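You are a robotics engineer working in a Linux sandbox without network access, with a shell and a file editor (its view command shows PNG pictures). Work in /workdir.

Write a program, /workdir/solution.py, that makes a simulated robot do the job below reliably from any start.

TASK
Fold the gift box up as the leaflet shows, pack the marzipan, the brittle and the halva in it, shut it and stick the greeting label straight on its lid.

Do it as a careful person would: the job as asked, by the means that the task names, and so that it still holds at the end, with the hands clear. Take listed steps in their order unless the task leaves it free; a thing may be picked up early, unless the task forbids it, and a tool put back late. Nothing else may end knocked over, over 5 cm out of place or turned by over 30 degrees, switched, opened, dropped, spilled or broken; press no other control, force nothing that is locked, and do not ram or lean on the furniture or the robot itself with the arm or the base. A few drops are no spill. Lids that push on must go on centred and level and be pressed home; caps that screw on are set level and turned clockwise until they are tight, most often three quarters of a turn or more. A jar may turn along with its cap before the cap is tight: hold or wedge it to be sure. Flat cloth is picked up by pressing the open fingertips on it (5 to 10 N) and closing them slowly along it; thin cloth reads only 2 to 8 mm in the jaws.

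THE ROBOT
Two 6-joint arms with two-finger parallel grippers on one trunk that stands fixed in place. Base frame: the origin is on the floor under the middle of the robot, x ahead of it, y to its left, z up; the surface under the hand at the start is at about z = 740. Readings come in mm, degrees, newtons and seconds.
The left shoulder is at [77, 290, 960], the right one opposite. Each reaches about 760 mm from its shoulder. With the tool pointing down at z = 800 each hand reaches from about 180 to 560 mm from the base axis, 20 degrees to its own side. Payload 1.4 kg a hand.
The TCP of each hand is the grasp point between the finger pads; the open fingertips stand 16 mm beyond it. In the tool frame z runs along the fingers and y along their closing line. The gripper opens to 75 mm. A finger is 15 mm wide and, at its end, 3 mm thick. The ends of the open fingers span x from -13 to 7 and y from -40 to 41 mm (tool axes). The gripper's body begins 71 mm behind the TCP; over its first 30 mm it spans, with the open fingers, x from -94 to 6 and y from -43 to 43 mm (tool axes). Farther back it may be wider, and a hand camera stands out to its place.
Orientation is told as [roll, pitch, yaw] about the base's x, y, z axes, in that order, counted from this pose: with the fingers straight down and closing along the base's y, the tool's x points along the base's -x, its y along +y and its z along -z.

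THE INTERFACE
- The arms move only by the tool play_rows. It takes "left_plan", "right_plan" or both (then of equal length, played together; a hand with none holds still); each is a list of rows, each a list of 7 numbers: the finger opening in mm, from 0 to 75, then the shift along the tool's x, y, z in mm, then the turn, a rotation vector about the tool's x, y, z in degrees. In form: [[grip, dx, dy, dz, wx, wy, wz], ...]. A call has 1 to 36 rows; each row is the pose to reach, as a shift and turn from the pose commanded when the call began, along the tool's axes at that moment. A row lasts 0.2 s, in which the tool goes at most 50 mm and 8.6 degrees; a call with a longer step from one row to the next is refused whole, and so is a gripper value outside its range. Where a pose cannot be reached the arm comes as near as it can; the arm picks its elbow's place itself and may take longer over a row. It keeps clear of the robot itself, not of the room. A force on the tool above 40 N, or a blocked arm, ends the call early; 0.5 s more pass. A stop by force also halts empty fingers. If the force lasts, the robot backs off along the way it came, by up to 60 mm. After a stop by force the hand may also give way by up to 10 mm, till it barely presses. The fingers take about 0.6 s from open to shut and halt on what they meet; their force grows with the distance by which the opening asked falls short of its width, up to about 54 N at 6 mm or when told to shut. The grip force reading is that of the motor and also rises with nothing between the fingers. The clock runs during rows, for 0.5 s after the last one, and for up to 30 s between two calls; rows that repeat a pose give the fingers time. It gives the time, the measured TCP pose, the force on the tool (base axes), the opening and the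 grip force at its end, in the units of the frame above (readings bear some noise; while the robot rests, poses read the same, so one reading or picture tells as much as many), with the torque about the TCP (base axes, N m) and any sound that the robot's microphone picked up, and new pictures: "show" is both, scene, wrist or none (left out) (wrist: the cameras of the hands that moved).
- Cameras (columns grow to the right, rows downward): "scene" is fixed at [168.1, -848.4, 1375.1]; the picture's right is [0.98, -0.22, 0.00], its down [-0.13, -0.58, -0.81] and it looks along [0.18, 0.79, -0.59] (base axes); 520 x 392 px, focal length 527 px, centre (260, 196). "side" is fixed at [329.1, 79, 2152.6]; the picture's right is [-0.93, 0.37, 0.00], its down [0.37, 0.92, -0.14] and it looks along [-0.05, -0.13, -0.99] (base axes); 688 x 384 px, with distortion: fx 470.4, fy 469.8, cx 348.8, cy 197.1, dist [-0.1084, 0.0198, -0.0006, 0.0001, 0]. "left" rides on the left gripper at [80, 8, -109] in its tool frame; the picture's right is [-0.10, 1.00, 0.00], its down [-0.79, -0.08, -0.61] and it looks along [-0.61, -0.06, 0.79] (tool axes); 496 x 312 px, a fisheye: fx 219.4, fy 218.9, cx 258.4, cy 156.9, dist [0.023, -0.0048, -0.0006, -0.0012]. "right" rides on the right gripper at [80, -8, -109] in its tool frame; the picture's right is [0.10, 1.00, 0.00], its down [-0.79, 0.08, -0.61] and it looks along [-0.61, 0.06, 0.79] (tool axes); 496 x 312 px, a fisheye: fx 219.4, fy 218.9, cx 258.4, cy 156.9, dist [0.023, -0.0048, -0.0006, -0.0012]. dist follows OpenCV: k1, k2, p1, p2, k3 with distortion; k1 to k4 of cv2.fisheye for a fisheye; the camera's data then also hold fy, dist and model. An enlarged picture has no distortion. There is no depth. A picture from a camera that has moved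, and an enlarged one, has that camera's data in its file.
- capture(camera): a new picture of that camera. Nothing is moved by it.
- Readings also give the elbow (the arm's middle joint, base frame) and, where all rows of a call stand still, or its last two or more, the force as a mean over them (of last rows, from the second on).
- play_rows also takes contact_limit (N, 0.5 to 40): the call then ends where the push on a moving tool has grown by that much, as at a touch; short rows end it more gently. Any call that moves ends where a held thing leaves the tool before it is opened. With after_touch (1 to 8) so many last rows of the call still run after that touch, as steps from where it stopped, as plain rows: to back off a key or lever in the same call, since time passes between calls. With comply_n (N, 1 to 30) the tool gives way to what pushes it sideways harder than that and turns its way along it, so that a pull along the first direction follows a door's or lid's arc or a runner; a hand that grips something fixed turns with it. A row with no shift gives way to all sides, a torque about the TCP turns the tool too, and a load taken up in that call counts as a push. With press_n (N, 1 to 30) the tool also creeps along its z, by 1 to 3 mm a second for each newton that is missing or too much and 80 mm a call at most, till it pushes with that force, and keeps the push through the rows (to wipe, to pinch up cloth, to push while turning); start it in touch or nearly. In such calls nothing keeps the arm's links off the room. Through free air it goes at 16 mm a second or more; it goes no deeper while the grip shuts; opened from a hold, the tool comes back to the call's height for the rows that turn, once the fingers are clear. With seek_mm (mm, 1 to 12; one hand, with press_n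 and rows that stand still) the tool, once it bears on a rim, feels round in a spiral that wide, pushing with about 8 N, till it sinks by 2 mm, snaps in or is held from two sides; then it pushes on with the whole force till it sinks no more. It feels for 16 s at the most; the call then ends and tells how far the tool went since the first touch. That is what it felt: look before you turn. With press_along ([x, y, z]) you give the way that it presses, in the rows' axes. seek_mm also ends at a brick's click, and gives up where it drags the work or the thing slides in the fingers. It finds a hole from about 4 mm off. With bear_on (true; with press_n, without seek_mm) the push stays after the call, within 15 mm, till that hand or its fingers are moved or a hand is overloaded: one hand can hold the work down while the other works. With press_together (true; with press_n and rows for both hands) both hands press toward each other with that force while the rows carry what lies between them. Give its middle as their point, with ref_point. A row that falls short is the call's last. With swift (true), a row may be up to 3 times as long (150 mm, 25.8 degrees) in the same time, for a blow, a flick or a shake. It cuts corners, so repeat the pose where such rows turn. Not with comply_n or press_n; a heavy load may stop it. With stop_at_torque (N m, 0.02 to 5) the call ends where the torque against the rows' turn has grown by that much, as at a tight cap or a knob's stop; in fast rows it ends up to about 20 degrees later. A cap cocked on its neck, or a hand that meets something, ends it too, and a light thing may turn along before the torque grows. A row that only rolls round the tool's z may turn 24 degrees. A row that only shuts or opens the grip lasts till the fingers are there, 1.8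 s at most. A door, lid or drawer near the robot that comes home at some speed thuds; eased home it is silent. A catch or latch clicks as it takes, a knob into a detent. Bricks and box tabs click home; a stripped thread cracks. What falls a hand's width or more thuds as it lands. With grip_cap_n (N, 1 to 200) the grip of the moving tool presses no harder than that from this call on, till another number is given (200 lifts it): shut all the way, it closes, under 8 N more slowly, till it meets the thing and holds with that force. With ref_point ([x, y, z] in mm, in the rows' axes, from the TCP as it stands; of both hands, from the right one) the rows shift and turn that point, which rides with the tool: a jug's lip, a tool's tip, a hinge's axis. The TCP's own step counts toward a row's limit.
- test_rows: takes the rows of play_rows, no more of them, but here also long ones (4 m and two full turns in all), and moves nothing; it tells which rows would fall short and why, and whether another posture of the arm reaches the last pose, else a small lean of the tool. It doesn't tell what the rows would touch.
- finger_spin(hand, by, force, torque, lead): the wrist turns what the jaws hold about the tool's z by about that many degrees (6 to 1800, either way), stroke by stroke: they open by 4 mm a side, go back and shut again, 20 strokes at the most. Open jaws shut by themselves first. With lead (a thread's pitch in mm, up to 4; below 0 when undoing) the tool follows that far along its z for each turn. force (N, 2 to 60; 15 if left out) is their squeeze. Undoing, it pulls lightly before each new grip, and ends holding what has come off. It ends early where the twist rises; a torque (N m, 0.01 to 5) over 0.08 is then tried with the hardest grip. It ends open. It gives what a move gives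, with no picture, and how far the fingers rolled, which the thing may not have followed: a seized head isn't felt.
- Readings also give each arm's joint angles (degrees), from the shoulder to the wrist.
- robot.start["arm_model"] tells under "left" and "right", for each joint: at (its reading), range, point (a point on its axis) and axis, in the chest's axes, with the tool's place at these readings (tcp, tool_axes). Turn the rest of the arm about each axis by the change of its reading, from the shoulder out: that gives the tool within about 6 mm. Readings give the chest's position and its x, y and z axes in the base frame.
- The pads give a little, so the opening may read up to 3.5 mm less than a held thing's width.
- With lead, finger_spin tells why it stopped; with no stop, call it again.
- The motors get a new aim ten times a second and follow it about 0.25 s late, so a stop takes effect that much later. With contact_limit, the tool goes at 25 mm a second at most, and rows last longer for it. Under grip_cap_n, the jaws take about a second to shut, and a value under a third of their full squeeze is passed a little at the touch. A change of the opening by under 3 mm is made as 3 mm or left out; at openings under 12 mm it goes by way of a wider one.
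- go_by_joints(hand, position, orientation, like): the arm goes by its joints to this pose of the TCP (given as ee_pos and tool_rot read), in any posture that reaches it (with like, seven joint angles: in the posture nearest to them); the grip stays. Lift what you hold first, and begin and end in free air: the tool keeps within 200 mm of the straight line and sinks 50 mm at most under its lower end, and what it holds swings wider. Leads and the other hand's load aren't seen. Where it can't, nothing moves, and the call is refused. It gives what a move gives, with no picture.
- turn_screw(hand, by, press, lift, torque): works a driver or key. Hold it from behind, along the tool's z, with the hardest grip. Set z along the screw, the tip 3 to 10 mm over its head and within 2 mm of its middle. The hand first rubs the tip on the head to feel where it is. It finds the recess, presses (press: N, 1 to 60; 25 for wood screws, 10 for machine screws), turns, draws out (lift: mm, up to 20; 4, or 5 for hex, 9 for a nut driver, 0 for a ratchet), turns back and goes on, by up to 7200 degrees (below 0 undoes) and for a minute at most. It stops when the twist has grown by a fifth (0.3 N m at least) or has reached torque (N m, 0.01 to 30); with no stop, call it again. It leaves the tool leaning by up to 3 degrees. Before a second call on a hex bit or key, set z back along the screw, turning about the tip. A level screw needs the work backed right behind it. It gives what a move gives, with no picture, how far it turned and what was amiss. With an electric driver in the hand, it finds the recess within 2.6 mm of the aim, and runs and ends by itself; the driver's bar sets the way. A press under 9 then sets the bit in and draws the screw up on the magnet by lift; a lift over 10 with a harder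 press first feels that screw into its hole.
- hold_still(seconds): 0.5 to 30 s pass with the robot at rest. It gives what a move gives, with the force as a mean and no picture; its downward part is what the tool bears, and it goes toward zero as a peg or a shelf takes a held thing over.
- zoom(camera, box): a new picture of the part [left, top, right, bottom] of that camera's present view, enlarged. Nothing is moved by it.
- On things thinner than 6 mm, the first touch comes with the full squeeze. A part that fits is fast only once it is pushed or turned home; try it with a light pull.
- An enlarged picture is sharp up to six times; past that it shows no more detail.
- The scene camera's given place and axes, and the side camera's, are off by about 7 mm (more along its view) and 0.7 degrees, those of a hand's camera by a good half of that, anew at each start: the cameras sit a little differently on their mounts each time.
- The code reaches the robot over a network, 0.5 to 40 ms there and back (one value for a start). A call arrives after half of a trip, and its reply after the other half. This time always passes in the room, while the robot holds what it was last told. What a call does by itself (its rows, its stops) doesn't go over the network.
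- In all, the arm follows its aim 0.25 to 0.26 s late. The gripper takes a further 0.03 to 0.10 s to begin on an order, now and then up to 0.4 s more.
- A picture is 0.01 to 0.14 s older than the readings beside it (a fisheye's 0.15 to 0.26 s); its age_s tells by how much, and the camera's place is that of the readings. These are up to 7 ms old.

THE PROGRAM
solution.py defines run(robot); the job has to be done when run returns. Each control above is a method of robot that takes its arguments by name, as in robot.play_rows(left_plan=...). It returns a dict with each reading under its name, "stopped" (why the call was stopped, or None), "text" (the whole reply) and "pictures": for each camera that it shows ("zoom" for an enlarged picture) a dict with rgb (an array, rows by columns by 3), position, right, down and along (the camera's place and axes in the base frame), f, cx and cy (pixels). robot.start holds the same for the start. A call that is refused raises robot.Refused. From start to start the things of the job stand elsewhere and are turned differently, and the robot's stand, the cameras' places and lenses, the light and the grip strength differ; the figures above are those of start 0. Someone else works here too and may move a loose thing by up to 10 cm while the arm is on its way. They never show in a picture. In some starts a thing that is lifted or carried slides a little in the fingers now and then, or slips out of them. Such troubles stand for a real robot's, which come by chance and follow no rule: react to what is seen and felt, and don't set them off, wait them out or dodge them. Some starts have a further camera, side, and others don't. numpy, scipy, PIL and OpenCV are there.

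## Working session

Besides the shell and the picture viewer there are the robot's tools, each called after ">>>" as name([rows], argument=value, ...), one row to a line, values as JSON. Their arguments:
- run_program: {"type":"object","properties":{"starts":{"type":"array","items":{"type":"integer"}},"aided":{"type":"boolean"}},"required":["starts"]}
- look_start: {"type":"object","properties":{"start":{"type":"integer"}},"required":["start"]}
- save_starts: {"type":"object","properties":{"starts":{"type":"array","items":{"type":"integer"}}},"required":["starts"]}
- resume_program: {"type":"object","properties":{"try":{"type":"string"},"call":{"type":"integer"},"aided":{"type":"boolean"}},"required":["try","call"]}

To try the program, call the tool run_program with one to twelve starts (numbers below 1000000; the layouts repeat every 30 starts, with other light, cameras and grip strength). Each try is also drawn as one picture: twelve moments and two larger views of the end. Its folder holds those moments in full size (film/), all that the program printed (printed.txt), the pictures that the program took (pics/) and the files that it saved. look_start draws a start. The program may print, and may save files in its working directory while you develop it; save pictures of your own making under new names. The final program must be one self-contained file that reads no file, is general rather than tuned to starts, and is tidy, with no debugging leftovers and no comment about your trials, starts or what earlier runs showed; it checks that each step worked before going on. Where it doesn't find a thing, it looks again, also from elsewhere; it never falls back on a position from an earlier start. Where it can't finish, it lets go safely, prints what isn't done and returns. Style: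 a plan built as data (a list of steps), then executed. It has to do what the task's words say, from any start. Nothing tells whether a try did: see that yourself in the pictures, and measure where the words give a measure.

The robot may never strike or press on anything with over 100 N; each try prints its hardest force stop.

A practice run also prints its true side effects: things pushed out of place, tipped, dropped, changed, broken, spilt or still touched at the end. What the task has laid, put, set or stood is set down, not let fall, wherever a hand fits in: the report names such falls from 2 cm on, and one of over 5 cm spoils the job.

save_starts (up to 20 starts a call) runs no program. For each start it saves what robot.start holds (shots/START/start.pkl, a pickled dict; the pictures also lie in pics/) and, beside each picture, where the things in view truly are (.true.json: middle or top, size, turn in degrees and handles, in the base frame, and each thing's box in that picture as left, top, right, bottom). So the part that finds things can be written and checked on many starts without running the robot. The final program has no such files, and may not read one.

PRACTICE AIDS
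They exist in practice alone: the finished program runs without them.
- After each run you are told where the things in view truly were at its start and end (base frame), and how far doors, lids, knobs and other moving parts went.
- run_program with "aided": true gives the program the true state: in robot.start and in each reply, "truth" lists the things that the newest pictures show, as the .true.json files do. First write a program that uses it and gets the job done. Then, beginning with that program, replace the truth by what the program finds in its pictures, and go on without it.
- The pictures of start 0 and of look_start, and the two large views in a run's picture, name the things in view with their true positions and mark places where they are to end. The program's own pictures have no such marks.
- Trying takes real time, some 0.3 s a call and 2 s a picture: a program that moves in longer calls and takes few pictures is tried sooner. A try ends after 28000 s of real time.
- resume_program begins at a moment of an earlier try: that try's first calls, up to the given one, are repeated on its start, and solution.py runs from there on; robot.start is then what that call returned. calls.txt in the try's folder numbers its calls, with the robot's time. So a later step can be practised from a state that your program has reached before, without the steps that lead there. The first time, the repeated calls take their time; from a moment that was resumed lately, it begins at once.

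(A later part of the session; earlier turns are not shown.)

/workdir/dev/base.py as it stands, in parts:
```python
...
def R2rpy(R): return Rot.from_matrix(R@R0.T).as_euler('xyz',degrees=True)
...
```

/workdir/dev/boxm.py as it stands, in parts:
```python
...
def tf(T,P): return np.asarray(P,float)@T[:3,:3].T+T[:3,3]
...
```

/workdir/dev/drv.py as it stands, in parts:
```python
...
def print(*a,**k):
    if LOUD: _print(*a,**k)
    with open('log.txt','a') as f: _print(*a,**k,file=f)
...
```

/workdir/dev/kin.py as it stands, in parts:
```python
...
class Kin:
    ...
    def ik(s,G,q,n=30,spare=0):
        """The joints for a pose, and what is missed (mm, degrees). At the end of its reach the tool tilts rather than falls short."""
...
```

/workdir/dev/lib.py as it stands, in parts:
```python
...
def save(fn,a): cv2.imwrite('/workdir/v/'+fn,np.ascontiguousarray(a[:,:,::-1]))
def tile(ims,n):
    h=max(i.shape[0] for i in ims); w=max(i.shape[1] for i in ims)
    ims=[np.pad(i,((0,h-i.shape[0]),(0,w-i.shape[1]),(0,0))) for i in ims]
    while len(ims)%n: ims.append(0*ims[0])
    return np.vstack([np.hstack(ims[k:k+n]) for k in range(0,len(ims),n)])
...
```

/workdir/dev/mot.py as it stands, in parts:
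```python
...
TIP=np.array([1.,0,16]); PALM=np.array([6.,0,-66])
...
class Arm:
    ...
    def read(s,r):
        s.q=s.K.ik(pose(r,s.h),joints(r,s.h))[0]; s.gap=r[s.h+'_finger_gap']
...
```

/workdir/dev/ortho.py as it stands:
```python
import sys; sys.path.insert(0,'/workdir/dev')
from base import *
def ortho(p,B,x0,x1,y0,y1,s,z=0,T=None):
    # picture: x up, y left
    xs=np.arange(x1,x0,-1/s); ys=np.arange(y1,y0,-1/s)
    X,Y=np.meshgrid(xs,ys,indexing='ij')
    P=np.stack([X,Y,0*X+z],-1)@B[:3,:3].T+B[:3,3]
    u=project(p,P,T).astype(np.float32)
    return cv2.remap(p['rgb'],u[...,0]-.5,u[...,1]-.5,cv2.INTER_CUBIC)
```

```bash
cd /workdir && cat dev/drv.py dev/sh2.py; ls runs/164_start1 runs/164_start1/pics | head -40; cat runs/164_start1/printed.txt | tail -5
```

```text
_print=print; _log=[]
def print(*a,**k):
    if LOUD: _print(*a,**k)
    with open('log.txt','a') as f: _print(*a,**k,file=f)
LOUD=0
def ints(v): return ','.join(f'{x:.0f}' for x in v)
SHORT={'front wall':'front','back wall':'back','lid':'lid','tuck flap':'tuck'}
for s_,n_ in (('left','L'),('right','R')):
    SHORT.update({s_+' outer wall':'outer'+n_,s_+' wall top':'top'+n_,s_+' inner wall':'inner'+n_,s_+' front ear':'earF'+n_,s_+' back ear':'earB'+n_,s_+' lid wing':'wing'+n_})
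class Rec:
    def __init__(s,robot,n):
        s._r=robot; s.start=robot.start; s.Refused=robot.Refused; s.n=n; s.things={}; s.fresh={}; s.eat(robot.start)
    def eat(s,r):
        for t in r.get('truth',[]):
            s.things[t['name']]=t
            if 'now' in t and t['name'][9:] in SHORT: s.fresh[SHORT[t['name'][9:]]]=t['now']
    def __getattr__(s,n):
        def f(**k):
            if n=='play_rows': s.fresh={}
            r=getattr(s._r,n)(**k); s.n+=1; s.eat(r)
            if 'heard' in r: print('   HEARD',s.n,r['heard'])
            return r
        return f
class Dev(Job):
    def check_things(s):
        T=s.robot.things
        for n,P in {**s.sweets,'greeting label':s.label}.items():
            if n in T: print('   ',n[:4],ints([*(P[:2,3]-T[n]['centre'][:2]),(yaw_of(P)-T[n]['yaw']+45)%90-45]),end='')
        print()
    def rel(s,name,turn=0):
        t=s.robot.things.get(name)
        if not t: return ''
        D=inv(s.true_B())@planar(*t['centre'][:2],t['yaw']+turn,t['centre'][2]); return ints([*D[:3,3],yaw_of(D),t['tilt']])
    def label_truth(s): return s.rel('greeting label',90)
    def lies(s,name): s.view('left'); print('   lies',s.rel(name),round(s.packed[name]))
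    def view(s,camera):
        v=super().view(camera); s.views.append((s.step,camera,v.p,v.C,{h:(a.pose(),a.gap) for h,a in s.arm.items()},dict(s.robot.things))); return v
    def true_B(s):
        t=s.robot.things.get('gift box')
        if not t: return s.B
        lid=s.robot.things.get('gift box lid')
        if s.ang['lid']>84 and lid and lid['now']>84: return planar(*lid['centre'][:2],np.degrees(np.arctan2(lid['axis'][0],-lid['axis'][1])),CARD_Z)@planar(-LID_MIDDLE,0,0)
        return planar(*t['centre'][:2],t['yaw']+90,CARD_Z)
    def seen(s,hs,f):
        r=s.robot; D=inv(s.true_B())@f.B if r.things else np.eye(4); bad=[f'{n}={f.ang[n]:.0f}({a:.0f})' for n,a in r.fresh.items() if abs(a-f.ang[n])>(25 if n[:3] in ('top','inn') else 7)]
        if bad or not f.sound() or f.share<.66 or np.linalg.norm(D[:2,3])>20 or VERBOSE:
            print(f'  look#{len(s.log)}',''.join(h[0] for h in hs),f.count,f'{f.share:.2f} d{ints([*D[:2,3],yaw_of(D)])}',*bad,*[ints(e[:3]) for e in f.errors if VERBOSE])
        s.log.append(dict(step=s.step,views=[(v.p,v.C,v.pivot,v.error) for v in f.views],hs=hs,hands={h:(a.pose(),a.gap) for h,a in s.arm.items()},B0=s.B,ang0=dict(s.ang),B=f.B,ang=dict(f.ang),shifts=f.shifts,true=dict(r.fresh),trueB=s.true_B() if r.things else None))
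    def peek(s,name='',cam='scene',size=210,at=(10,0,60)):
        p=s.cams.get(cam) or s.robot.capture(camera=cam)['pictures'][cam]; s.cams[cam]=p
        if cam in H: p=s.robot.capture(camera=cam)['pictures'][cam]; s.cams.pop(cam)
        m=tf(s.B,at) if cam not in H else tf(pose(s.bot.r,cam),TIP); u=project(p,m); w=size*p['f']/np.linalg.norm(m-p['position']); hh,ww=p['rgb'].shape[:2]
        r=s.robot.zoom(camera=cam,box=[int(v) for v in (max(0,u[0]-w),max(0,u[1]-w*.7),min(ww,u[0]+w),min(hh,u[1]+w*.7))])
        s.peeks.append((f'{s.step} {name}',r['pictures']['zoom']['rgb']))
    def state(s,names=None): return ' '.join(f'{n}={a:.0f}' for n,a in s.ang.items() if abs(a)>9 and n not in s.robot.fresh and names is None).upper()+' '+ ' '.join(f'{n}={a:.{0 if names is None else 1}f}' for n,a in sorted(s.robot.fresh.items()) if (abs(a)>4 if names is None else n in names))
    def follow(s,ways,**k):
        n=max(map(len,ways.values()))
        if not TRACE or n<=TRACE[0] or not s.step.startswith(TSTEP): return super().follow(ways,**k)
        for i in range(0,n,TRACE[0]):
            r=super().follow({h:w[i:i+TRACE[0]] or w[-1:] for h,w in ways.items()},**k); [s.robot.capture(camera=c) for c in list(s.cams)+list(ways)]
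            print('   ',i,ints([*s.true_B()[:2,3],yaw_of(s.true_B()),s.robot.things['gift box']['tilt']]),s.state(TRACE[1:]).split('  ')[-1],*[f'{ints(tf(inv(s.frame[h])@s.arm[h].pose(),TIP))} e{ints(s.frame[h][:3,:3].T@s.bot.err(h))}' for h in ways],*[f'F{ints(s.bot.r[h+"_wrist_force"])}' for h in H],*[f'dq{(s.arm[h].qc-s.arm[h].q).round(1)}' for h in ways if DQ])
            if TPEEK: s.peek(str(i),**TPEEK)
        return r
    def wait(s,seconds):
        super().wait(seconds)
        if PEEK and seconds>=PEEK: s.peek('wait',**WPEEK); [s.robot.capture(camera=c) for c in WCAM]; [s.robot.capture(camera=c) for c in s.cams]; print('   held',ints([*s.true_B()[:2,3],yaw_of(s.true_B())]) if s.robot.things else '',s.state(WATCH),*[f'e{ints(s.bot.err(h))}' for h in H])
    def attempt(s,stage,steps):
        s.stage=stage.name; s.index=len(stage.steps)-len(steps); super().attempt(stage,steps)
    def perform(s,name,*args):
        s.count+=1; s.index+=1; s.step=f'{s.count}{name}'
        if name=='recover':
            s.troubles.append(f'{s.last}@{s.robot.n}'); s.index=99; s.peek('trouble'); [s.view(h) for h in H]
            if len(s.troubles)>MAXT: raise Finished
        s.last=s.step; super().perform(name,*args); t=s.robot.things.get('gift box')
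        print(s.count,name,*[a for a in args if isinstance(a,str)],'@',s.robot.n,ints([*t['centre'][:2],t['yaw']+90,t['tilt']]) if t else '',s.state())
        d={k:v for k,v in s.__dict__.items() if k not in ('robot','bot','arm','log','peeks','views')}
        pickle.dump({**d,'n':s.robot.n,'things':s.robot.things,'carrying':s.bot.carrying,'heard':s.bot.heard,'arm':{h:a.__dict__|{'K':a.K.__dict__} for h,a in s.arm.items()}},open(f'state{s.count}.pkl','wb'))
        if ' '.join([name,*map(str,args)]).startswith(LAST): raise Finished
class Finished(Exception): pass
def drive(robot,resume=None):
    """resume: (run, number of the last step done)"""
    if resume:
        import glob
        def off(f):
            a=pickle.load(open(f,'rb'))['arm']; return sum(np.abs(a[h]['q']-joints(robot.start,h)).sum() for h in H)
        f=min((f for r in resume.split(',') for f in glob.glob(f'/workdir/runs/{r}*/state*.pkl')),key=lambda f:(round(off(f),1),-int(f.split('state')[-1][:-4])))
        if off(f)>2: _print('NO STATE',f,off(f)); return
        d=pickle.load(open(f,'rb')); s=Dev.__new__(Dev); s.robot=Rec(robot,d.pop('n')); s.robot.things=d.pop('things')
        s.bot=Bot.__new__(Bot); s.bot.robot=s.robot; s.bot.r=robot.start; s.bot.heard=d.pop('heard'); s.bot.carrying=d.pop('carrying') or {}; s.arm=s.bot.arm={}
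        for h,v in d.pop('arm').items():
            a=s.arm[h]=Arm.__new__(Arm); a.__dict__.update(v); a.K=Kin.__new__(Kin); a.K.__dict__.update(v['K'])
        s.__dict__.update(d); s.ang.update(FIX); s.__dict__.update(SET)
    else: s=Dev(Rec(robot,0)); s.cams={c:p for c,p in robot.start['pictures'].items() if c not in H}; s.count=-1
    open('log.txt','w').close(); s.log=[]; s.peeks=[]; s.views=[]; s.troubles=[]; trail=[]; play=s.bot.play; plan=build_plan()
    def logged(ways,*a,**k):
        trail.extend((s.step,h,s.B,w[0],w[1],dict(s.ang),s.frame[h],s.robot.n,[(ways[g][min(i,len(ways[g])-1)][:2] if g in ways else (a.goal,a.grip)) for g,a in s.arm.items() if g!=h][0]) for h,v in ways.items() for i,w in enumerate(v)); return play(ways,*a,**k)
    s.bot.play=logged
    try:
        if resume:
            stage=next(t for t in plan if t.name==s.stage); s.attempt(stage,stage.steps[s.index:])
        s.work(plan); _print('DONE',s.robot.n,'label',s.label_truth(),*[s.rel(n) for n in SWEETS],s.troubles)
    except Finished: _print('END',s.step,s.robot.n,s.troubles)
    except (Trouble,robot.Refused) as e: print('GIVEUP',s.step,e); _print('GIVEUP',s.step,s.robot.n,e,s.troubles); s.peek('trouble'); [s.view(h) for h in H]
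    finally: pickle.dump((s.log,s.peeks),open('log.pkl','wb')); pickle.dump(s.views,open('views.pkl','wb')); pickle.dump(trail,open('trail.pkl','wb'))
DQ=0; WATCH=None; WPEEK={}; WCAM=(); VERBOSE=0; PEEK=3; FIX={}; SET={}; TRACE=None; TPEEK=None; TSTEP=""; MAXT=3
def trace_moves(cams=('scene',),**pk):
    def move(s,**k):
        r=s.bot.move(**k); [s.robot.capture(camera=c) for c in cams]; B=s.true_B()
        print('   mv',s.robot.n,ints([*B[:2,3],yaw_of(B)]),s.label_truth(),*[f'{h[0]}:{ints(tf(inv(s.frame[h])@s.arm[h].pose(),TIP))} e{ints(s.bot.err(h))}' for h in H if h in k],*[f'F{ints(s.bot.r[h+"_wrist_force"])}' for h in H],s.state(WATCH or ()).split('  ')[-1])
        if pk: s.peek(**pk)
        return r
    Dev.move=move
exec(open('/workdir/dev/lib.py').read())
import os
def getrun(a): return sorted(glob.glob('/workdir/runs/*'),key=os.path.getmtime)[-1] if a=='-' else glob.glob(f'/workdir/runs/{a}*')[0]
def views_of(e): return [View(p,C,[(*e['hands'][h],h==c) for h in H],pv[:3,3],er[[0,3]]) for c,(p,C,pv,er) in zip(e['hs'],e['views'])]
if __name__=='__main__':
    log,peeks=pickle.load(open(getrun(sys.argv[1])+'/log.pkl','rb')); ims=[]; W=int(os.environ.get('W',400))
    for a in sys.argv[2:]:
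        if a[0]=='p':
            for i in (eval(f'[{a[1:]}]') if a[1:] else range(len(peeks))): ims.append((f'p{i} {peeks[i][0]}',(255*(peeks[i][1]/255.)**.7).astype(np.uint8)))
        else:
            for i in eval(f'[{a}]'):
                e=log[i]
                for v,E in zip(views_of(e),e['shifts']): ims.append((f"{i} {e['step']}",draw_edges(v,E@e['B'],e['ang'],max(1,W/496))))
    out=[]
    for n,a in ims:
        a=cv2.resize(a,(W,int(a.shape[0]*W/a.shape[1])),interpolation=cv2.INTER_AREA); cv2.putText(a,n,(3,14),0,.5,(255,255,0),1,cv2.LINE_AA); out.append(a)
    save('a.png',tile(out,min(len(out),int(os.environ.get('N',4)))))
runs/164_start1:
calls.txt
film
film.png
log.pkl
log.txt
pics
printed.txt
solution.py
state0.pkl
state1.pkl
state10.pkl
state11.pkl
state12.pkl
state13.pkl
state14.pkl
state15.pkl
state16.pkl
state17.pkl
state18.pkl
state19.pkl
state2.pkl
state20.pkl
state21.pkl
state22.pkl
state23.pkl
state24.pkl
state25.pkl
state26.pkl
state27.pkl
state28.pkl
state29.pkl
state3.pkl
state30.pkl
state31.pkl
state32.pkl
state33.pkl
state35.pkl
state36.pkl
state38.pkl
END 53recover 455 ['34pick@301', '37pick@321', '50shut_lid@437', '52shut_lid@452']
```

```bash
cd /workdir && cat dev/side.py dev/nav.py dev/place.py
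```

```text
ROOT=(YTOP+YIN)/2
def on_flap(h,outer,fold,r=42):
    """Distance from the middle and height of a spot on the outside of a side flap's inner wall, r from its crease."""
    p=tf(frames(side_angles('outer'+LR[h],outer,fold))['inner'+LR[h]],[0,S[h]*(YIN+r),-HALF_T])
    return abs(p[1]),p[2]
class Sides(Fold):
    def lift_side(s,h):
        """Prises up a side flap's edge, then takes hold of it and raises the flap, while the other hand pins the base."""
        def pad(u,z,f=0,fz=0,lean=14,pitch=0,gap=40): return at([-8,S[h]*u,z],hand(h,lean,pitch),[1,S[h]*gap/2,15]),gap,[0,-S[h]*f,-fz]
        def grip(outer,gap=0,f=0,r=34):
            lean=np.interp(outer,(0,30),(20,0)); out,high=(ROOT-YW)*np.array(sincos(outer)[::-1])+r*np.array(sincos(lean))
            return pad(YW+out+2+gap/8,high,f,0,lean,-25,gap)
        if h in s.holding: s.let_go(h); s.home(h)
        if OTHER[h] not in s.holding: s.hold(OTHER[h],(-7,-S[h]*42,HALF_T),Rz(-S[h]*12)@hand(OTHER[h],26,0,90),14,56)
        _,out,high=np.abs(tf(frames(s.ang)['inner'+LR[h]],[0,S[h]*YEDGE,0]))
        if high>42:
            start=s.ang['outer'+LR[h]]; out=max(out,YW+68*sincos(start)[1])+14
            s.aim(50,**{h:[pad(out,z,0,0,0,-25,50)[0] for z in (170,high+25)]}); s.follow({h:[pad(out,68*sincos(start)[0]+30,0,0,0,-25,50),grip(start,30)]})
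        else:
            start=0; s.aim(40,**{h:[pad(240,110)[0],pad(240,30)[0]]})
            s.follow({h:[pad(240,12),pad(240,-1.5),pad(240,-1.5,0,4)]},hold=1); floor=max(-3,tf(inv(s.frame[h])@s.arm[h].pose(),[1,S[h]*20,15])[2])
            s.expect(floor<8,'the finger does not get down beside the flap')
            way=[pad(YEDGE-2,floor,f,fz) for f,fz in ((0,4),(7,4),(7,4),(7,0))]
            for a,f,lean,pitch in ((8,7,14,0),(16,6,14,0),(25,6,16,0),(34,5,19,0),(43,4,23,-5),(52,3,28,-10),(60,2,32,-15),(66,2,34,-20)):
                way.append(pad(ROOT-2+(YEDGE-ROOT)*sincos(a)[1],floor+(YEDGE-ROOT)*sincos(a)[0]-1,f,0,lean,pitch))
            s.follow({h:way+[pad(ROOT+20,45,1,0,34,-23),pad(ROOT+17,34,1,0,32,-25,36),pad(ROOT+15,32,1,0,26,-25,26)]},mm=6); s.wait(1)
        s.follow({h:[grip(start,14),grip(start)]},hold=2,kw=dict(grip_cap_n=10)); s.gripping('the side flap',h)
        s.follow({h:[grip(a,0,a/40,34-a/18) for a in np.linspace(start,90,7)[1:]]}); s.wait(3); rose=np.linalg.norm(s.bot.err(h))<20
        s.follow({h:[grip(70),grip(52),grip(52,36),grip(52,36),(up(grip(52,36)[0],55),36),pad(205,135,0,0,10,-25,20)]},mm=18,kw=dict(grip_cap_n=200))
        s.expect(rose,'the side flap did not rise'); s.ang.update(side_angles('outer'+LR[h],42,15))
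    def hold_side_wall(s,h):
        """Takes the box by a finished side wall and holds it down on the table."""
        if h in s.holding: return
        T=at([-12,S[h]*95,30],hand(h,0,-27)); s.aim(40,**{h:[up(T,110),up(T,60)]})
        s.follow({h:[(T,40),(T,0)]},hold=2,kw=dict(grip_cap_n=30)); s.gripping('the side wall',h)
        s.follow({h:[(T,0,[0,0,-13])]},hold=1); s.holding.add(h)
    def hold_back_wall(s,h):
        """Takes this side's back ear and sets it down on the base, so that the back wall stands upright."""
        def grip(wall): return frames({'back':wall})['back']@inv(frames({'back':90})['back'])@at([28,S[h]*97,33],hand(h,0,-42))
        s.let_go(h); first=grip(s.ang['back']); s.aim(40,**{h:[back_off(first,110),back_off(first,65)]})
        s.follow({h:[(first,40),(first,0)]},hold=2,kw=dict(grip_cap_n=25)); s.gripping('the ear',h)
        s.follow({h:[(grip(80),0),(grip(90),0),(grip(90),0,[0,0,-7])]},hold=1); s.holding.add(h); s.ang['back']=90
    def jaws(s,h,upper,lower,force=(0,0),x=-4):
        """A waypoint with the two fingertips at these places (distance from the middle, height), pushing inward and down."""
        out,rise=lower[0]-upper[0],upper[1]-lower[1]; gap=np.hypot(out,rise)
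        return at([x,S[h]*upper[0],upper[1]],hand(h,np.degrees(np.arctan2(rise,out)),-27),[1,-S[h]*gap/2,15]),gap,[0,-S[h]*force[0],-force[1]]
    def rolling(s,h):
        """The way on which the lower finger stands a side's outer wall up and the upper one folds the inner wall over the ears."""
        def cradle(outer,height):
            upper=on_flap(h,outer,28); return s.jaws(h,upper,(max(YW+4,upper[0]+40),height))
        way=[s.jaws(h,*k) for k in (((208,130),(222,127)),((208,70),(222,67)),((180,72),(200,62)),((150,78),(184,52)))]
        way+=[cradle(56,50),cradle(72,46),cradle(86,43)]
        return way+[s.jaws(h,*k) for k in (((68,80),(101,38),(0,1)),((64,64),(100,30),(0,2)),((59,46),(101,22),(0,2)),((58,30),(101,17),(0,2)),((66,17),(101,14),(0,2)),((76,13),(101,13),(0,3)))]
    def unroll(s,h,why):
        """Lets a side that is not locked spring open gently, and reports the trouble."""
        s.follow({h:[w[:2] for w in s.rolling(h)[:0:-1]]+[s.jaws(h,(215,80),(235,77)),s.jaws(h,(215,135),(235,132))]},mm=12); raise Trouble(why)
    def roll_side(s,h):
        """Rolls a side over the ears and pinches it."""
        T=at([-4,S[h]*95,13],hand(h,0,-27)); s.bot.heard.clear()
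        s.follow({h:s.rolling(h)},mm=7); s.follow({h:[(T,16,[0,0,-3]),(T,0,[0,0,-3])]},hold=6); s.wait(2); print('   gap',s.arm[h].gap)
        if not 6<s.arm[h].gap<13: s.unroll(h,'the side wall is not folded over the ears')
        s.ang.update({'outer'+LR[h]:90,'top'+LR[h]:67,'inner'+LR[h]:113,'earF'+LR[h]:90,'earB'+LR[h]:90})
    def lock_side(s,h):
        """Tilts the hand along the rolled wall and presses on its top with the palm till the tabs click. A light pinch keeps them over their slots."""
        def astride(x,z,pitch=-43,gap=18,down=0): return at([x,S[h]*95,z],hand(h,0,pitch)),gap,[down/4,0,-down]
        s.follow({h:[astride(-4,13,-27),astride(-2,24,-30),astride(10,30,-38),astride(24,30),astride(24,30)]})
        for pinch in (5,3,8):
            s.follow({h:[astride(22,24),astride(22,24,gap=0)]},hold=4,kw=dict(grip_cap_n=pinch)); s.arm[h].bearing=PALM
            for force in range(8,36,5):
                if 'click' in s.bot.heard or s.bot.r[h+'_wrist_force'][2]>27: break
                s.follow({h:[astride(22,14,gap=0,down=force)]},hold=2); print('   press',force,ints(s.bot.r[h+'_wrist_force']),ints(s.bot.err(h)),s.bot.r[h+'_grip_force'])
            s.follow({h:[astride(22,16,gap=0),astride(22,16),astride(22,16),astride(22,26)]},kw=dict(grip_cap_n=200)); s.arm[h].bearing=TIP
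            if 'click' in s.bot.heard: break
        else: s.follow({h:[astride(10,30,-38),astride(-2,24,-30)]}); s.unroll(h,'the tabs did not click')
        s.locked.add(h); s.ang.update({'top'+LR[h]:82,'inner'+LR[h]:98,'front':88,'back':88})
        s.follow({h:[astride(22,28,gap=30),astride(5,55,-36,30),astride(-10,110,-27,30)]},mm=15); s.let_go(OTHER[h]); s.survey()
@lru_cache
def hand_cloud(gap):
    pairs=[(part[:,None]+part[None]).reshape(-1,3)/2 for part in hand_parts(gap)]
    wrist=[(-44+60*c,60*si,z) for si,c in zip(*sincos(np.arange(0,360,45))) for z in (-165,-220)]
    return np.unique(np.vstack(pairs+[wrist,np.linspace((0,0,-125),(70,0,-122),4)]).round(),axis=0)
def slab(T,length,width): return tf(T,[(x,y,0) for x in np.linspace(-length/2,length/2,int(length/18)+2) for y in np.linspace(-width/2,width/2,int(width/18)+2)])
class Travel(Core):
    def blocks(s):
        """The tops of the label, its feeder and the sweets, as far as they have been found: pose, length and width."""
        feeder=[] if s.label is None else [(s.label@planar(40,0,0),120,118),(s.label,85,60)]
        return feeder+[(up(T,SIZE[n][2]),*SIZE[n][:2]) for n,T in s.sweets.items()]
    def obstacles(s):
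        """Points on top of everything that stands on the table."""
        F=stack(s.B,s.ang)
        return np.vstack([carry(F,RIM[::5],RIM_PANEL[::5]),carry(F,INNER,INNER_PANEL)]+[slab(*block) for block in s.blocks()])
    def room(s,poses,gap,load=()):
        """The least clearance of the hand, and of what it carries, in these poses."""
        tops=s.obstacles(); cloud=np.vstack([hand_cloud(gap),*load]); least=[]
        for T in poses:
            P=tf(T,cloud); P=P[P[:,2]<tops[:,2].max()+40]; near=tops[np.linalg.norm(tops[:,:2]-T[:2,3],axis=1)<300]
            d=P[:,None]-near; d[...,2]=np.maximum(d[...,2],0)
            least.append(min(np.sqrt((d*d).sum(2).min(initial=1600)),(P[:,2]-TABLE+15).min(initial=40)))
        return np.array(least)
    def posture(s,h,T):
        a=s.arm[h]; bearing=np.degrees(np.arctan2(S[h]*T[1,3]-300,T[0,3]-60))
        return min((a.K.ik(T,[15-bearing,45,75,50,90,roll],50,3.5) for roll in (-50,50)),key=lambda t:t[1])
    def strain(s,h,*poses):
        """A cost for poses that lie beyond the arm's reach, or close to the robot's body, the label feeder or the sweets."""
        costs=[]
        for T in poses:
            q,miss=s.posture(h,T); near=99
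            for top,*size in s.blocks():
                P=tf(inv(top)@T,hand_cloud(0)); near=min(near,np.c_[np.abs(P[:,:2])-np.divide(size,2),P[:,2]].max(1).min())
            costs.append(25*miss+2*max(0,18-body_room(T))+4*max(0,q[2]-145)+5*max(0,10-near))
        return max(costs)
    def in_reach(s,h,T):
        return h+' hand would fall short' not in s.robot.test_rows(**{h+'_plan':[as_row(s.arm[h].cmd,T,0)]})
    def travel(s,h,goal,grip=None,load=(),mm=35):
        """Goes to a pose by the lowest way that is clear of the things on the table, turning the joints evenly."""
        a=s.arm[h]; grip=a.grip if grip is None else grip; ways=[]
        def raised(T,z): return up(T,max(0,z-tf(T,TIP)[2]))
        for z in (0,830,880,930,1010):
            for beside in ([],[s.B@at([-50,S[h]*240,95],hand(h,0,-20))]):
                stops=[a.goal]+[raised(T,z) for T in [a.goal]+beside+[goal]]+[goal]; qs=[s.posture(h,T)[0] for T in stops]
                way=[a.K.fk(q) for p,n in zip(qs,qs[1:]) for q in np.linspace(p,n,int(np.abs(n-p).max()/5)+2)[1:] if np.abs(n-p).max()>.1]
                room=s.room([a.goal]+way+[goal],max(grip,a.gap),load); ends=np.minimum(np.linalg.norm([T[:3,3]-a.goal[:3,3] for T in [a.goal]+way+[goal]],axis=1)/4+room[0],
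                     np.linalg.norm([T[:3,3]-goal[:3,3] for T in [a.goal]+way+[goal]],axis=1)/4+room[-1])
                ways.append(((room-np.minimum(22,.7*ends)).min(),way))
                if ways[-1][0]>=0: break
            if ways[-1][0]>=0: break
        margin,way=max(ways,key=lambda w:w[0])
        if margin<0: print('   tight way',h,round(margin))
        s.move(mm=mm,deg=8,hold=2,**{h:[(T,grip) for T in way[:-1]+[goal]]})
LOOKOUTS=dict(left=[(400,310,910),(400,430,900),(400,200,900),(530,330,890),(290,330,900)],right=[(430,-420,960),(430,-500,960),(430,-320,960),(500,-450,930),(350,-450,960)])
class Finding(Travel):
    def hunt(s,*names):
        """Looks over the table from one place after another till it has seen these things. Returns their poses."""
        found={n:(None,0) for n in names}; sought={h:[n for n in names if (n=='label')==(h=='right')] for h in H}
        for k in range(5):
            hs=[h for h in H if any(found[n][1]<.65 for n in sought[h])]; goals={h:at(LOOKOUTS[h][k],hand(h,0,-15,70)) for h in hs}
            if s.label is None and hs:
                s.move(mm=35,deg=7,hold=2,**{h:[(up(s.arm[h].goal,max(0,930-s.arm[h].goal[2,3])),OPEN),(goals[h],OPEN)] for h in hs})
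            for h in hs:
                if s.label is not None: s.travel(h,goals[h],OPEN)
                v=s.view(h)
                for n in sought[h]:
                    found[n]=max(found[n],find_label(v) if n=='label' else find_block(v,n,BOARD_Z-2,(150,800),(-150,560)),key=lambda f:f[1])
            if hs: print('   found',*[f'{n}={score:.2f}' for n,(_,score) in found.items()])
        for n,(_,score) in found.items(): s.expect(score>.4,'the %s is not to be found'%n)
        return {n:T for n,(T,_) in found.items()}
    def find_things(s):
        s.sweets=s.hunt(*SIZE); s.label=s.sweets.pop('label')
        places=np.array([T[:2,3] for T in s.sweets.values()]); row=np.linalg.svd(places-places.mean(0))[2][0]
        s.board=planar(*places.mean(0),np.degrees(np.arctan2(row[1],row[0])),BOARD_Z); s.check_things()
def rectangle(T,length,width): return tf(T,[(x,y,0) for x in np.linspace(-length/2,length/2,13) for y in np.linspace(-width/2,width/2,13) if length/2 in(x,-x) or width/2 in(y,-y)])
# The room that the work takes beside the box, clear of each neighbour: from x, to x, out to y (box frame).
FLAT=[(-124,124,153),(-63,63,232),(124,240,142),(240,302,84)]
ROOM=dict(
    flat=dict(feeder=FLAT+[(-20,170,235)],board=FLAT),
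    lid=dict(feeder=[(-130,130,150)],board=[(-63,63,100)],sweets=[(-63,63,150)]),
    walls=dict(feeder=[(-63,63,226),(-130,170,215)],board=[(-63,63,232)]),
    right=dict(feeder=[(-16,88,278)],board=[(-63,63,232)]),
    left=dict(feeder=[(-150,150,170)],board=[(-63,63,232),(-16,10,246)],sweets=[(-40,45,262)]))
class Placing(Finding):
    def clearance(s,places,room):
        near=dict(feeder=np.vstack([rectangle(s.label,85,60),rectangle(s.label@planar(40,0,0),120,118)]),board=rectangle(s.board,250,130),
                  sweets=np.vstack([rectangle(T,*SIZE[n][:2]) for n,T in s.sweets.items()]))
        least=np.full(len(places),99.); si,co=sincos(places[:,2:])
        for name,spans in room.items():
            dx,dy=near[name][:,0]-places[:,:1],near[name][:,1]-places[:,1:2]; x,y=co*dx+si*dy,np.abs(co*dy-si*dx)
            for x0,x1,out in spans:
                a,b=np.maximum(x0-x,x-x1),y-out; least=np.minimum(least,np.where((a>0)&(b>0),np.hypot(a,b),np.maximum(a,b)).min(1))
        return least
    def best_place(s,work,low,high,effort=None):
        """Where to put the box, with x between low and high, so that the work has room; None if it has that already."""
        now=np.array([*s.B[:2,3],yaw_of(s.B)]); low=max(low,s.least_x); high=max(low,high)
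        places=np.array([now]+[(x,y,a) for x in np.arange(low,high+1,10) for y in range(-140,101,10) for a in range(-20,21,5)])
        x,y,a=places.T; aside=np.abs(a-5)*2.5+np.abs(y+20)*.6 if work=='lid' else np.abs(a)*.6+np.abs(y)*.1+6*np.maximum(0,np.abs(a)-10)*(work=='walls')
        cost=3*np.maximum(0,28-s.clearance(places,ROOM[work]))+3*np.maximum(0,4-s.clearance((places+now)/2,dict(board=ROOM[work]['board'])))
        cost+=aside+(x-low)*.2+np.abs(x-np.clip(x,low-8,high+8))*5+np.maximum(0,364+1.3*np.abs(a)-x)*1.2
        cost[0]-=14; best=np.argmin(cost)
        if effort: best=min(np.argsort(cost)[:50],key=lambda i:cost[i]+effort(planar(*places[i],CARD_Z)))
        return planar(*places[best],CARD_Z) if best else None
    def slide_box(s,work,low,high):
        """Takes the box by its front wall, which also sets that wall upright, and slides it to where the next work has room."""
        place=s.best_place(work,low,high)
        if place is None and s.locked: return
        if place is None: place=s.B
        print('   to',ints([*place[:2,3],yaw_of(place)]))
        h='right' if place[1,3]+s.B[1,3]<0 else 'left'
        for g in H: s.let_go(g)
        s.survey(); s.park(OTHER[h]); wall=91
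        def grip(depth): return frames({'front':wall})['front']@at([-XL+depth,S[h]*42,0],Ry(-90)@hand(h,15,0,90))
        s.aim(30,**{h:[grip(-70),grip(-20)]}); s.follow({h:[(grip(24),30),(grip(24),0)]},hold=2,kw=dict(grip_cap_n=25)); s.gripping('the front wall',h)
        s.shift_box(place)
        s.follow({h:[(grip(24),0)]},mm=12,deg=3,hold=2); s.follow({h:[(grip(24),30)]*3+[(grip(-60),30)]},mm=20,kw=dict(grip_cap_n=200)); s.survey()
```

```bash
cd /workdir && cat dev/lib.py; cat > /tmp/q.py <<'E'
exec(open('/workdir/dev/lib.py').read())
V=pickle.load(open('/workdir/runs/164_start1/views.pkl','rb'))
ims=[]
for i,(step,cam,p,C,hands,things) in enumerate(V):
    if step[:2] in ('34','35','37','38','40') and cam=='left':
        t=things.get('halva'); print(i,step,np.round(t['centre']),round(t['yaw']),t['tilt'],np.round(tf(hands['left'][0],TIP)),np.round(R2rpy(hands['left'][0][:3,:3])))
        ims.append(p['rgb'])
save('a.png',tile(ims[:12],4))
E
python3 /tmp/q.py
```

```text
import sys,glob
for f in ('base','boxm','vis','kin','mot','trk','bars'): exec(open(f'/workdir/dev/{f}.py').read())
exec(open('/workdir/dev/ortho.py').read().split('from base import *')[1])
def shot(i):
    d=pickle.load(open(f'/workdir/shots/{i}/start.pkl','rb')); T={}
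    for f in glob.glob(f'/workdir/shots/{i}/pics/*.true.json'):
        for t in json.load(open(f))['things']: T[t['name']]=t
    return d,T
def boxT(T):
    b=T['gift box']; return T_(Rz(b['yaw']+90),np.array(b['centre'])+[0,0,.4])
def save(fn,a): cv2.imwrite('/workdir/v/'+fn,np.ascontiguousarray(a[:,:,::-1]))
def tile(ims,n):
    h=max(i.shape[0] for i in ims); w=max(i.shape[1] for i in ims)
    ims=[np.pad(i,((0,h-i.shape[0]),(0,w-i.shape[1]),(0,0))) for i in ims]
    while len(ims)%n: ims.append(0*ims[0])
    return np.vstack([np.hstack(ims[k:k+n]) for k in range(0,len(ims),n)])
def lastrun():
    import os
    return sorted(glob.glob('/workdir/runs/*'))[-1]
def loadrec(run):
    f=open((glob.glob(f'/workdir/runs/{run}*')[0] if run!='-' else lastrun())+'/rec.pkl','rb'); o=[]
    while True:
        try: o.append(pickle.load(f))
        except EOFError: return o
class Replay:
    class Refused(Exception): pass
    def __init__(s,run): s.rec=loadrec(run); s.start=s.rec[0][2]; s.i=0
    def __getattr__(s,n):
        def f(**k):
            s.i+=1; assert s.rec[s.i][0]==n,(s.i,n,s.rec[s.i][0]); return s.rec[s.i][2]
        return f

def draw_edges(v,B,ang,z=1.):
    img=cv2.resize((255*(v.p['rgb']/255.)**.7).astype(np.uint8),None,fx=z,fy=z); L,k,u,n,card=v.edges(stack(B,ang),ang)
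    for q,c in zip(u*z-.5,card): cv2.circle(img,(int(q[0]*4),int(q[1]*4)),2,(255,255,0) if c else (255,0,255),-1,cv2.LINE_AA,2)
    return img
80 34pick [655. 254. 757.] -109 0 [609. 264. 837.] [ -5. -23.  70.]
81 34pick [655. 254. 757.] -109 0 [657. 248. 832.] [-16. -22.  76.]
82 34pick [632. 273. 757.] -109 0 [661. 249. 796.] [-16. -21.  76.]
83 34pick [632. 273. 757.] -109 0 [633. 267. 828.] [-10. -22.  74.]
84 34pick [632. 273. 757.] -109 0 [622. 268. 768.] [ -5. -21.  72.]
85 35recover [659. 263. 757.] -108 0 [643. 266. 770.] [ -9. -22.  73.]
87 35recover [655. 261. 757.] -106 0 [344. 157. 924.] [ -4. -14. -71.]
89 37pick [655. 261. 757.] -106 0 [633. 268. 832.] [-10. -22.  73.]
90 37pick [655. 261. 757.] -106 0 [656. 257. 774.] [-13. -22.  77.]
91 38recover [683. 253. 757.] -105 0 [664. 255. 769.] [-15. -23.  78.]
93 38recover [681. 253. 757.] -104 0 [340. 159. 924.] [ -4. -14. -70.]
95 40pick [681. 253. 757.] -104 0 [658. 255. 833.] [-17. -22.  79.]
96 40pick [681. 253. 757.] -104 0 [698. 251. 786.] [-24. -22.  83.]
97 40pick [679. 253. 757.] -103 0 [678. 249. 821.] [ -0. -32. -15.]
98 40pick [679. 253. 757.] -103 0 [672. 247. 774.] [ -0. -31. -13.]
99 40pick [357. 188. 749.] -174 0 [338. 181. 823.] [ -7. -21.   7.]
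100 40pick [357. 188. 749.] -174 0 [344. 187. 775.] [ -7. -21.   9.]
```

View /workdir/v/a.png

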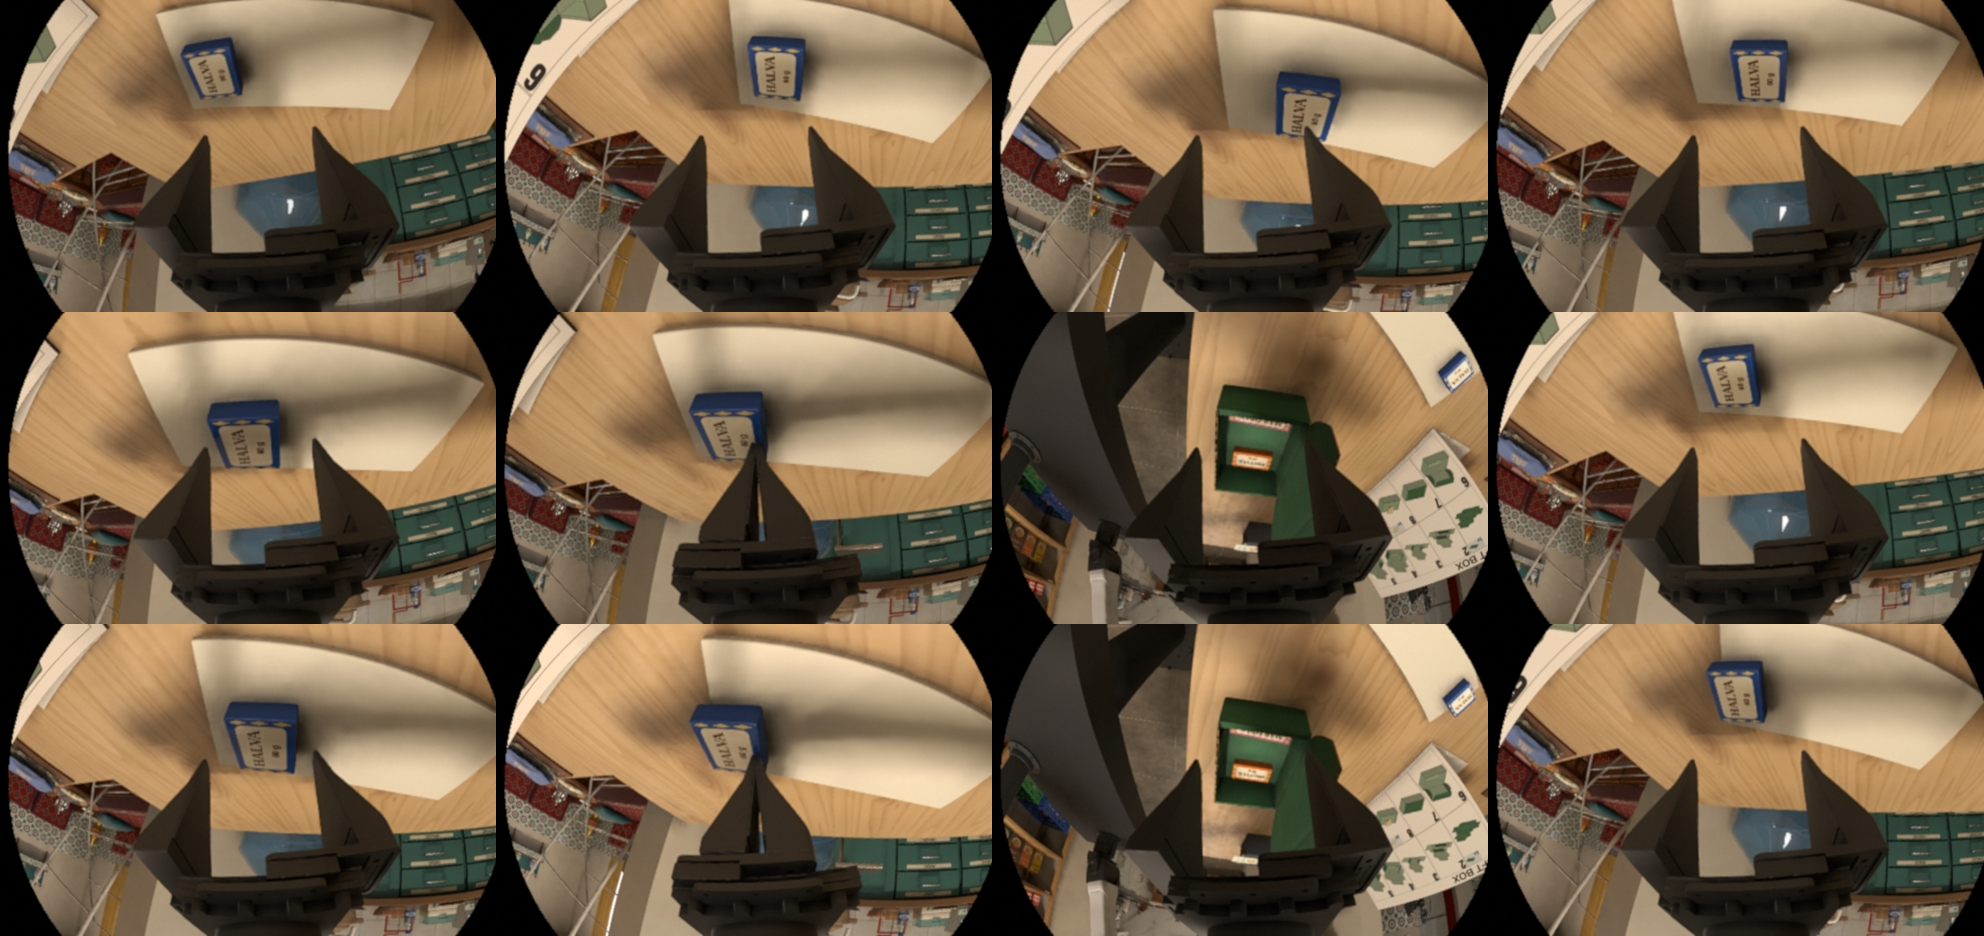

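```bash
cd /workdir && cat dev/kin.py && sed -n '292,303p' runs/164_start1/calls.txt | cut -c1-260; cat > /tmp/q.py <<'E'
exec(open('/workdir/dev/lib.py').read())
d=pickle.load(open('/workdir/runs/164_start1/state33.pkl','rb')); a=d['arm']['left']; K=Kin.__new__(Kin); K.__dict__.update(a['K'])
print(K.rng.T, a['off'].round(1), a['dead'].round(2))
tr=pickle.load(open('/workdir/runs/164_start1/trail.pkl','rb')); q=a['q']; last=None
for e in tr:
    if e[0]=='34pick' and e[1]=='left' and e[7]>=289:
        q,err=K.ik(e[3],q,spare=3.5); print(e[7],np.round(tf(e[3],TIP)),np.round(R2rpy(e[3][:3,:3])),q.round(0),round(err,1))
E
python3 /tmp/q.py
```

```text
JOINTS=(0,1,3,4,5,6)
class Kin:
    def __init__(s,m,chest=960.):
        s.at=np.array(m['at'])[list(JOINTS)]; s.rng=np.array(m['range'])[list(JOINTS)]
        s.pt=np.array(m['point'])[list(JOINTS)]+[0,0,chest]; s.ax=np.array(m['axis'])[list(JOINTS)]
        s.ax/=np.linalg.norm(s.ax,axis=1)[:,None]
        u,_,v=np.linalg.svd(np.array(m['tool_axes']).T)
        s.T0=T_(u@v,np.array(m['tcp'])+[0,0,chest])
    def chain(s,q):
        T=np.eye(4); pts=[]; axs=[]
        for p,a,d in zip(s.pt,s.ax,np.radians(q-s.at)):
            pts.append(T[:3,:3]@p+T[:3,3]); axs.append(T[:3,:3]@a)
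            R=cv2.Rodrigues(a*d)[0]; T=T@T_(R,p-R@p)
        return T@s.T0,np.array(pts),np.array(axs)
    def fk(s,q): return s.chain(q)[0]
    def jac(s,q):
        T,p,a=s.chain(q)
        return T,np.vstack([np.radians(np.cross(a,T[:3,3]-p)).T,a.T])
    def ik(s,G,q,n=30,spare=0):
        """The joints for a pose, and what is missed (mm, degrees). At the end of its reach the tool tilts rather than falls short."""
        q=np.array(q,float); w=np.array([1,1,1,.6,.6,.6]); low,high=s.rng[:,0]+spare*np.array([1,1,6,1,1,1]),s.rng[:,1]-spare
        for _ in range(n):
            T,J=s.jac(q); e=np.r_[G[:3,3]-T[:3,3],np.degrees(cv2.Rodrigues(G[:3,:3]@T[:3,:3].T)[0][:,0])]; J=J*w[:,None]
            for _ in range(3):
                d=np.linalg.solve(J.T@J+.02*np.eye(6),J.T@(e*w)); stuck=((q<=low)&(d<0))|((q>=high)&(d>0))
                if not stuck.any(): break
                J[:,stuck]=0
            q=np.clip(q+d*min(1,12/max(1e-9,np.abs(d).max())),low,high)
            if np.abs(d).max()<.005: break
        return q,np.linalg.norm(e[:3])+np.linalg.norm(e[3:])/4
def joints(r,h): return np.array(r[h+'_joint angles'])[list(JOINTS)]
292 673.8 s capture
293 677.2 s play_rows
294 677.2 s capture
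295 678.8 s play_rows
296 678.8 s capture
297 681.0 s play_rows
298 682.8 s play_rows
299 683.8 s hold_still
300 684.8 s hold_still
301 685.8 s hold_still
302 685.8 s zoom
303 685.8 s capture
[[-148.  -88.    2.  -88.    2. -118.]
 [ 173.  118.  175.   88.  178.  118.]] [ 0.8 -0.7  1.   0.2  0.7  1.9] [0.3 1.1 1.  0.8 0.8 0.6]
290 [656. 249. 816.] [-14. -21.  75.] [  6.  74.  23.  64. 108.  76.] 0.4
290 [656. 249. 802.] [-14. -21.  76.] [  6.  75.  23.  64. 109.  76.] 0.2
290 [655. 249. 789.] [-14. -21.  76.] [  7.  76.  23.  63. 109.  77.] 0.0
290 [655. 249. 789.] [-14. -21.  76.] [  7.  76.  23.  63. 109.  77.] 0.0
290 [655. 249. 789.] [-14. -21.  76.] [  7.  76.  23.  63. 109.  77.] 0.0
292 [644. 258. 810.] [-12. -22.  75.] [  6.  74.  23.  67. 109.  76.] 0.0
292 [632. 267. 831.] [ -8. -22.  73.] [  5.  71.  23.  71. 110.  75.] 0.7
292 [632. 267. 831.] [ -8. -22.  73.] [  5.  71.  23.  71. 110.  75.] 0.7
292 [632. 267. 831.] [ -8. -22.  73.] [  5.  71.  23.  71. 110.  75.] 0.7
294 [631. 267. 817.] [ -8. -22.  73.] [  5.  73.  23.  70. 110.  75.] 0.4
294 [631. 267. 802.] [ -8. -22.  73.] [  5.  74.  23.  70. 110.  75.] 0.2
294 [631. 267. 788.] [ -8. -22.  73.] [  5.  75.  25.  68. 110.  75.] 0.0
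294 [631. 267. 788.] [ -8. -22.  73.] [  5.  75.  25.  68. 110.  75.] 0.0
294 [631. 267. 788.] [ -8. -22.  73.] [  5.  75.  25.  68. 110.  75.] 0.0
296 [635. 266. 783.] [ -8. -22.  73.] [  5.  77.  23.  67. 110.  75.] 0.2
296 [640. 265. 778.] [ -8. -22.  73.] [  5.  77.  23.  66. 109.  74.] 0.5
296 [640. 265. 768.] [ -8. -22.  73.] [  5.  78.  23.  65. 109.  74.] 0.4
296 [640. 265. 758.] [ -8. -22.  73.] [  5.  79.  23.  64. 109.  74.] 0.3
296 [640. 265. 758.] [ -8. -22.  73.] [  5.  79.  23.  64. 109.  74.] 0.3
296 [640. 265. 758.] [ -8. -22.  73.] [  5.  79.  23.  64. 109.  74.] 0.3
297 [640. 265. 758.] [ -8. -22.  73.] [  5.  79.  23.  64. 109.  74.] 0.3
297 [640. 265. 758.] [ -8. -22.  73.] [  5.  79.  23.  64. 109.  74.] 0.3
297 [640. 265. 758.] [ -8. -22.  73.] [  5.  79.  23.  64. 109.  74.] 0.3
```

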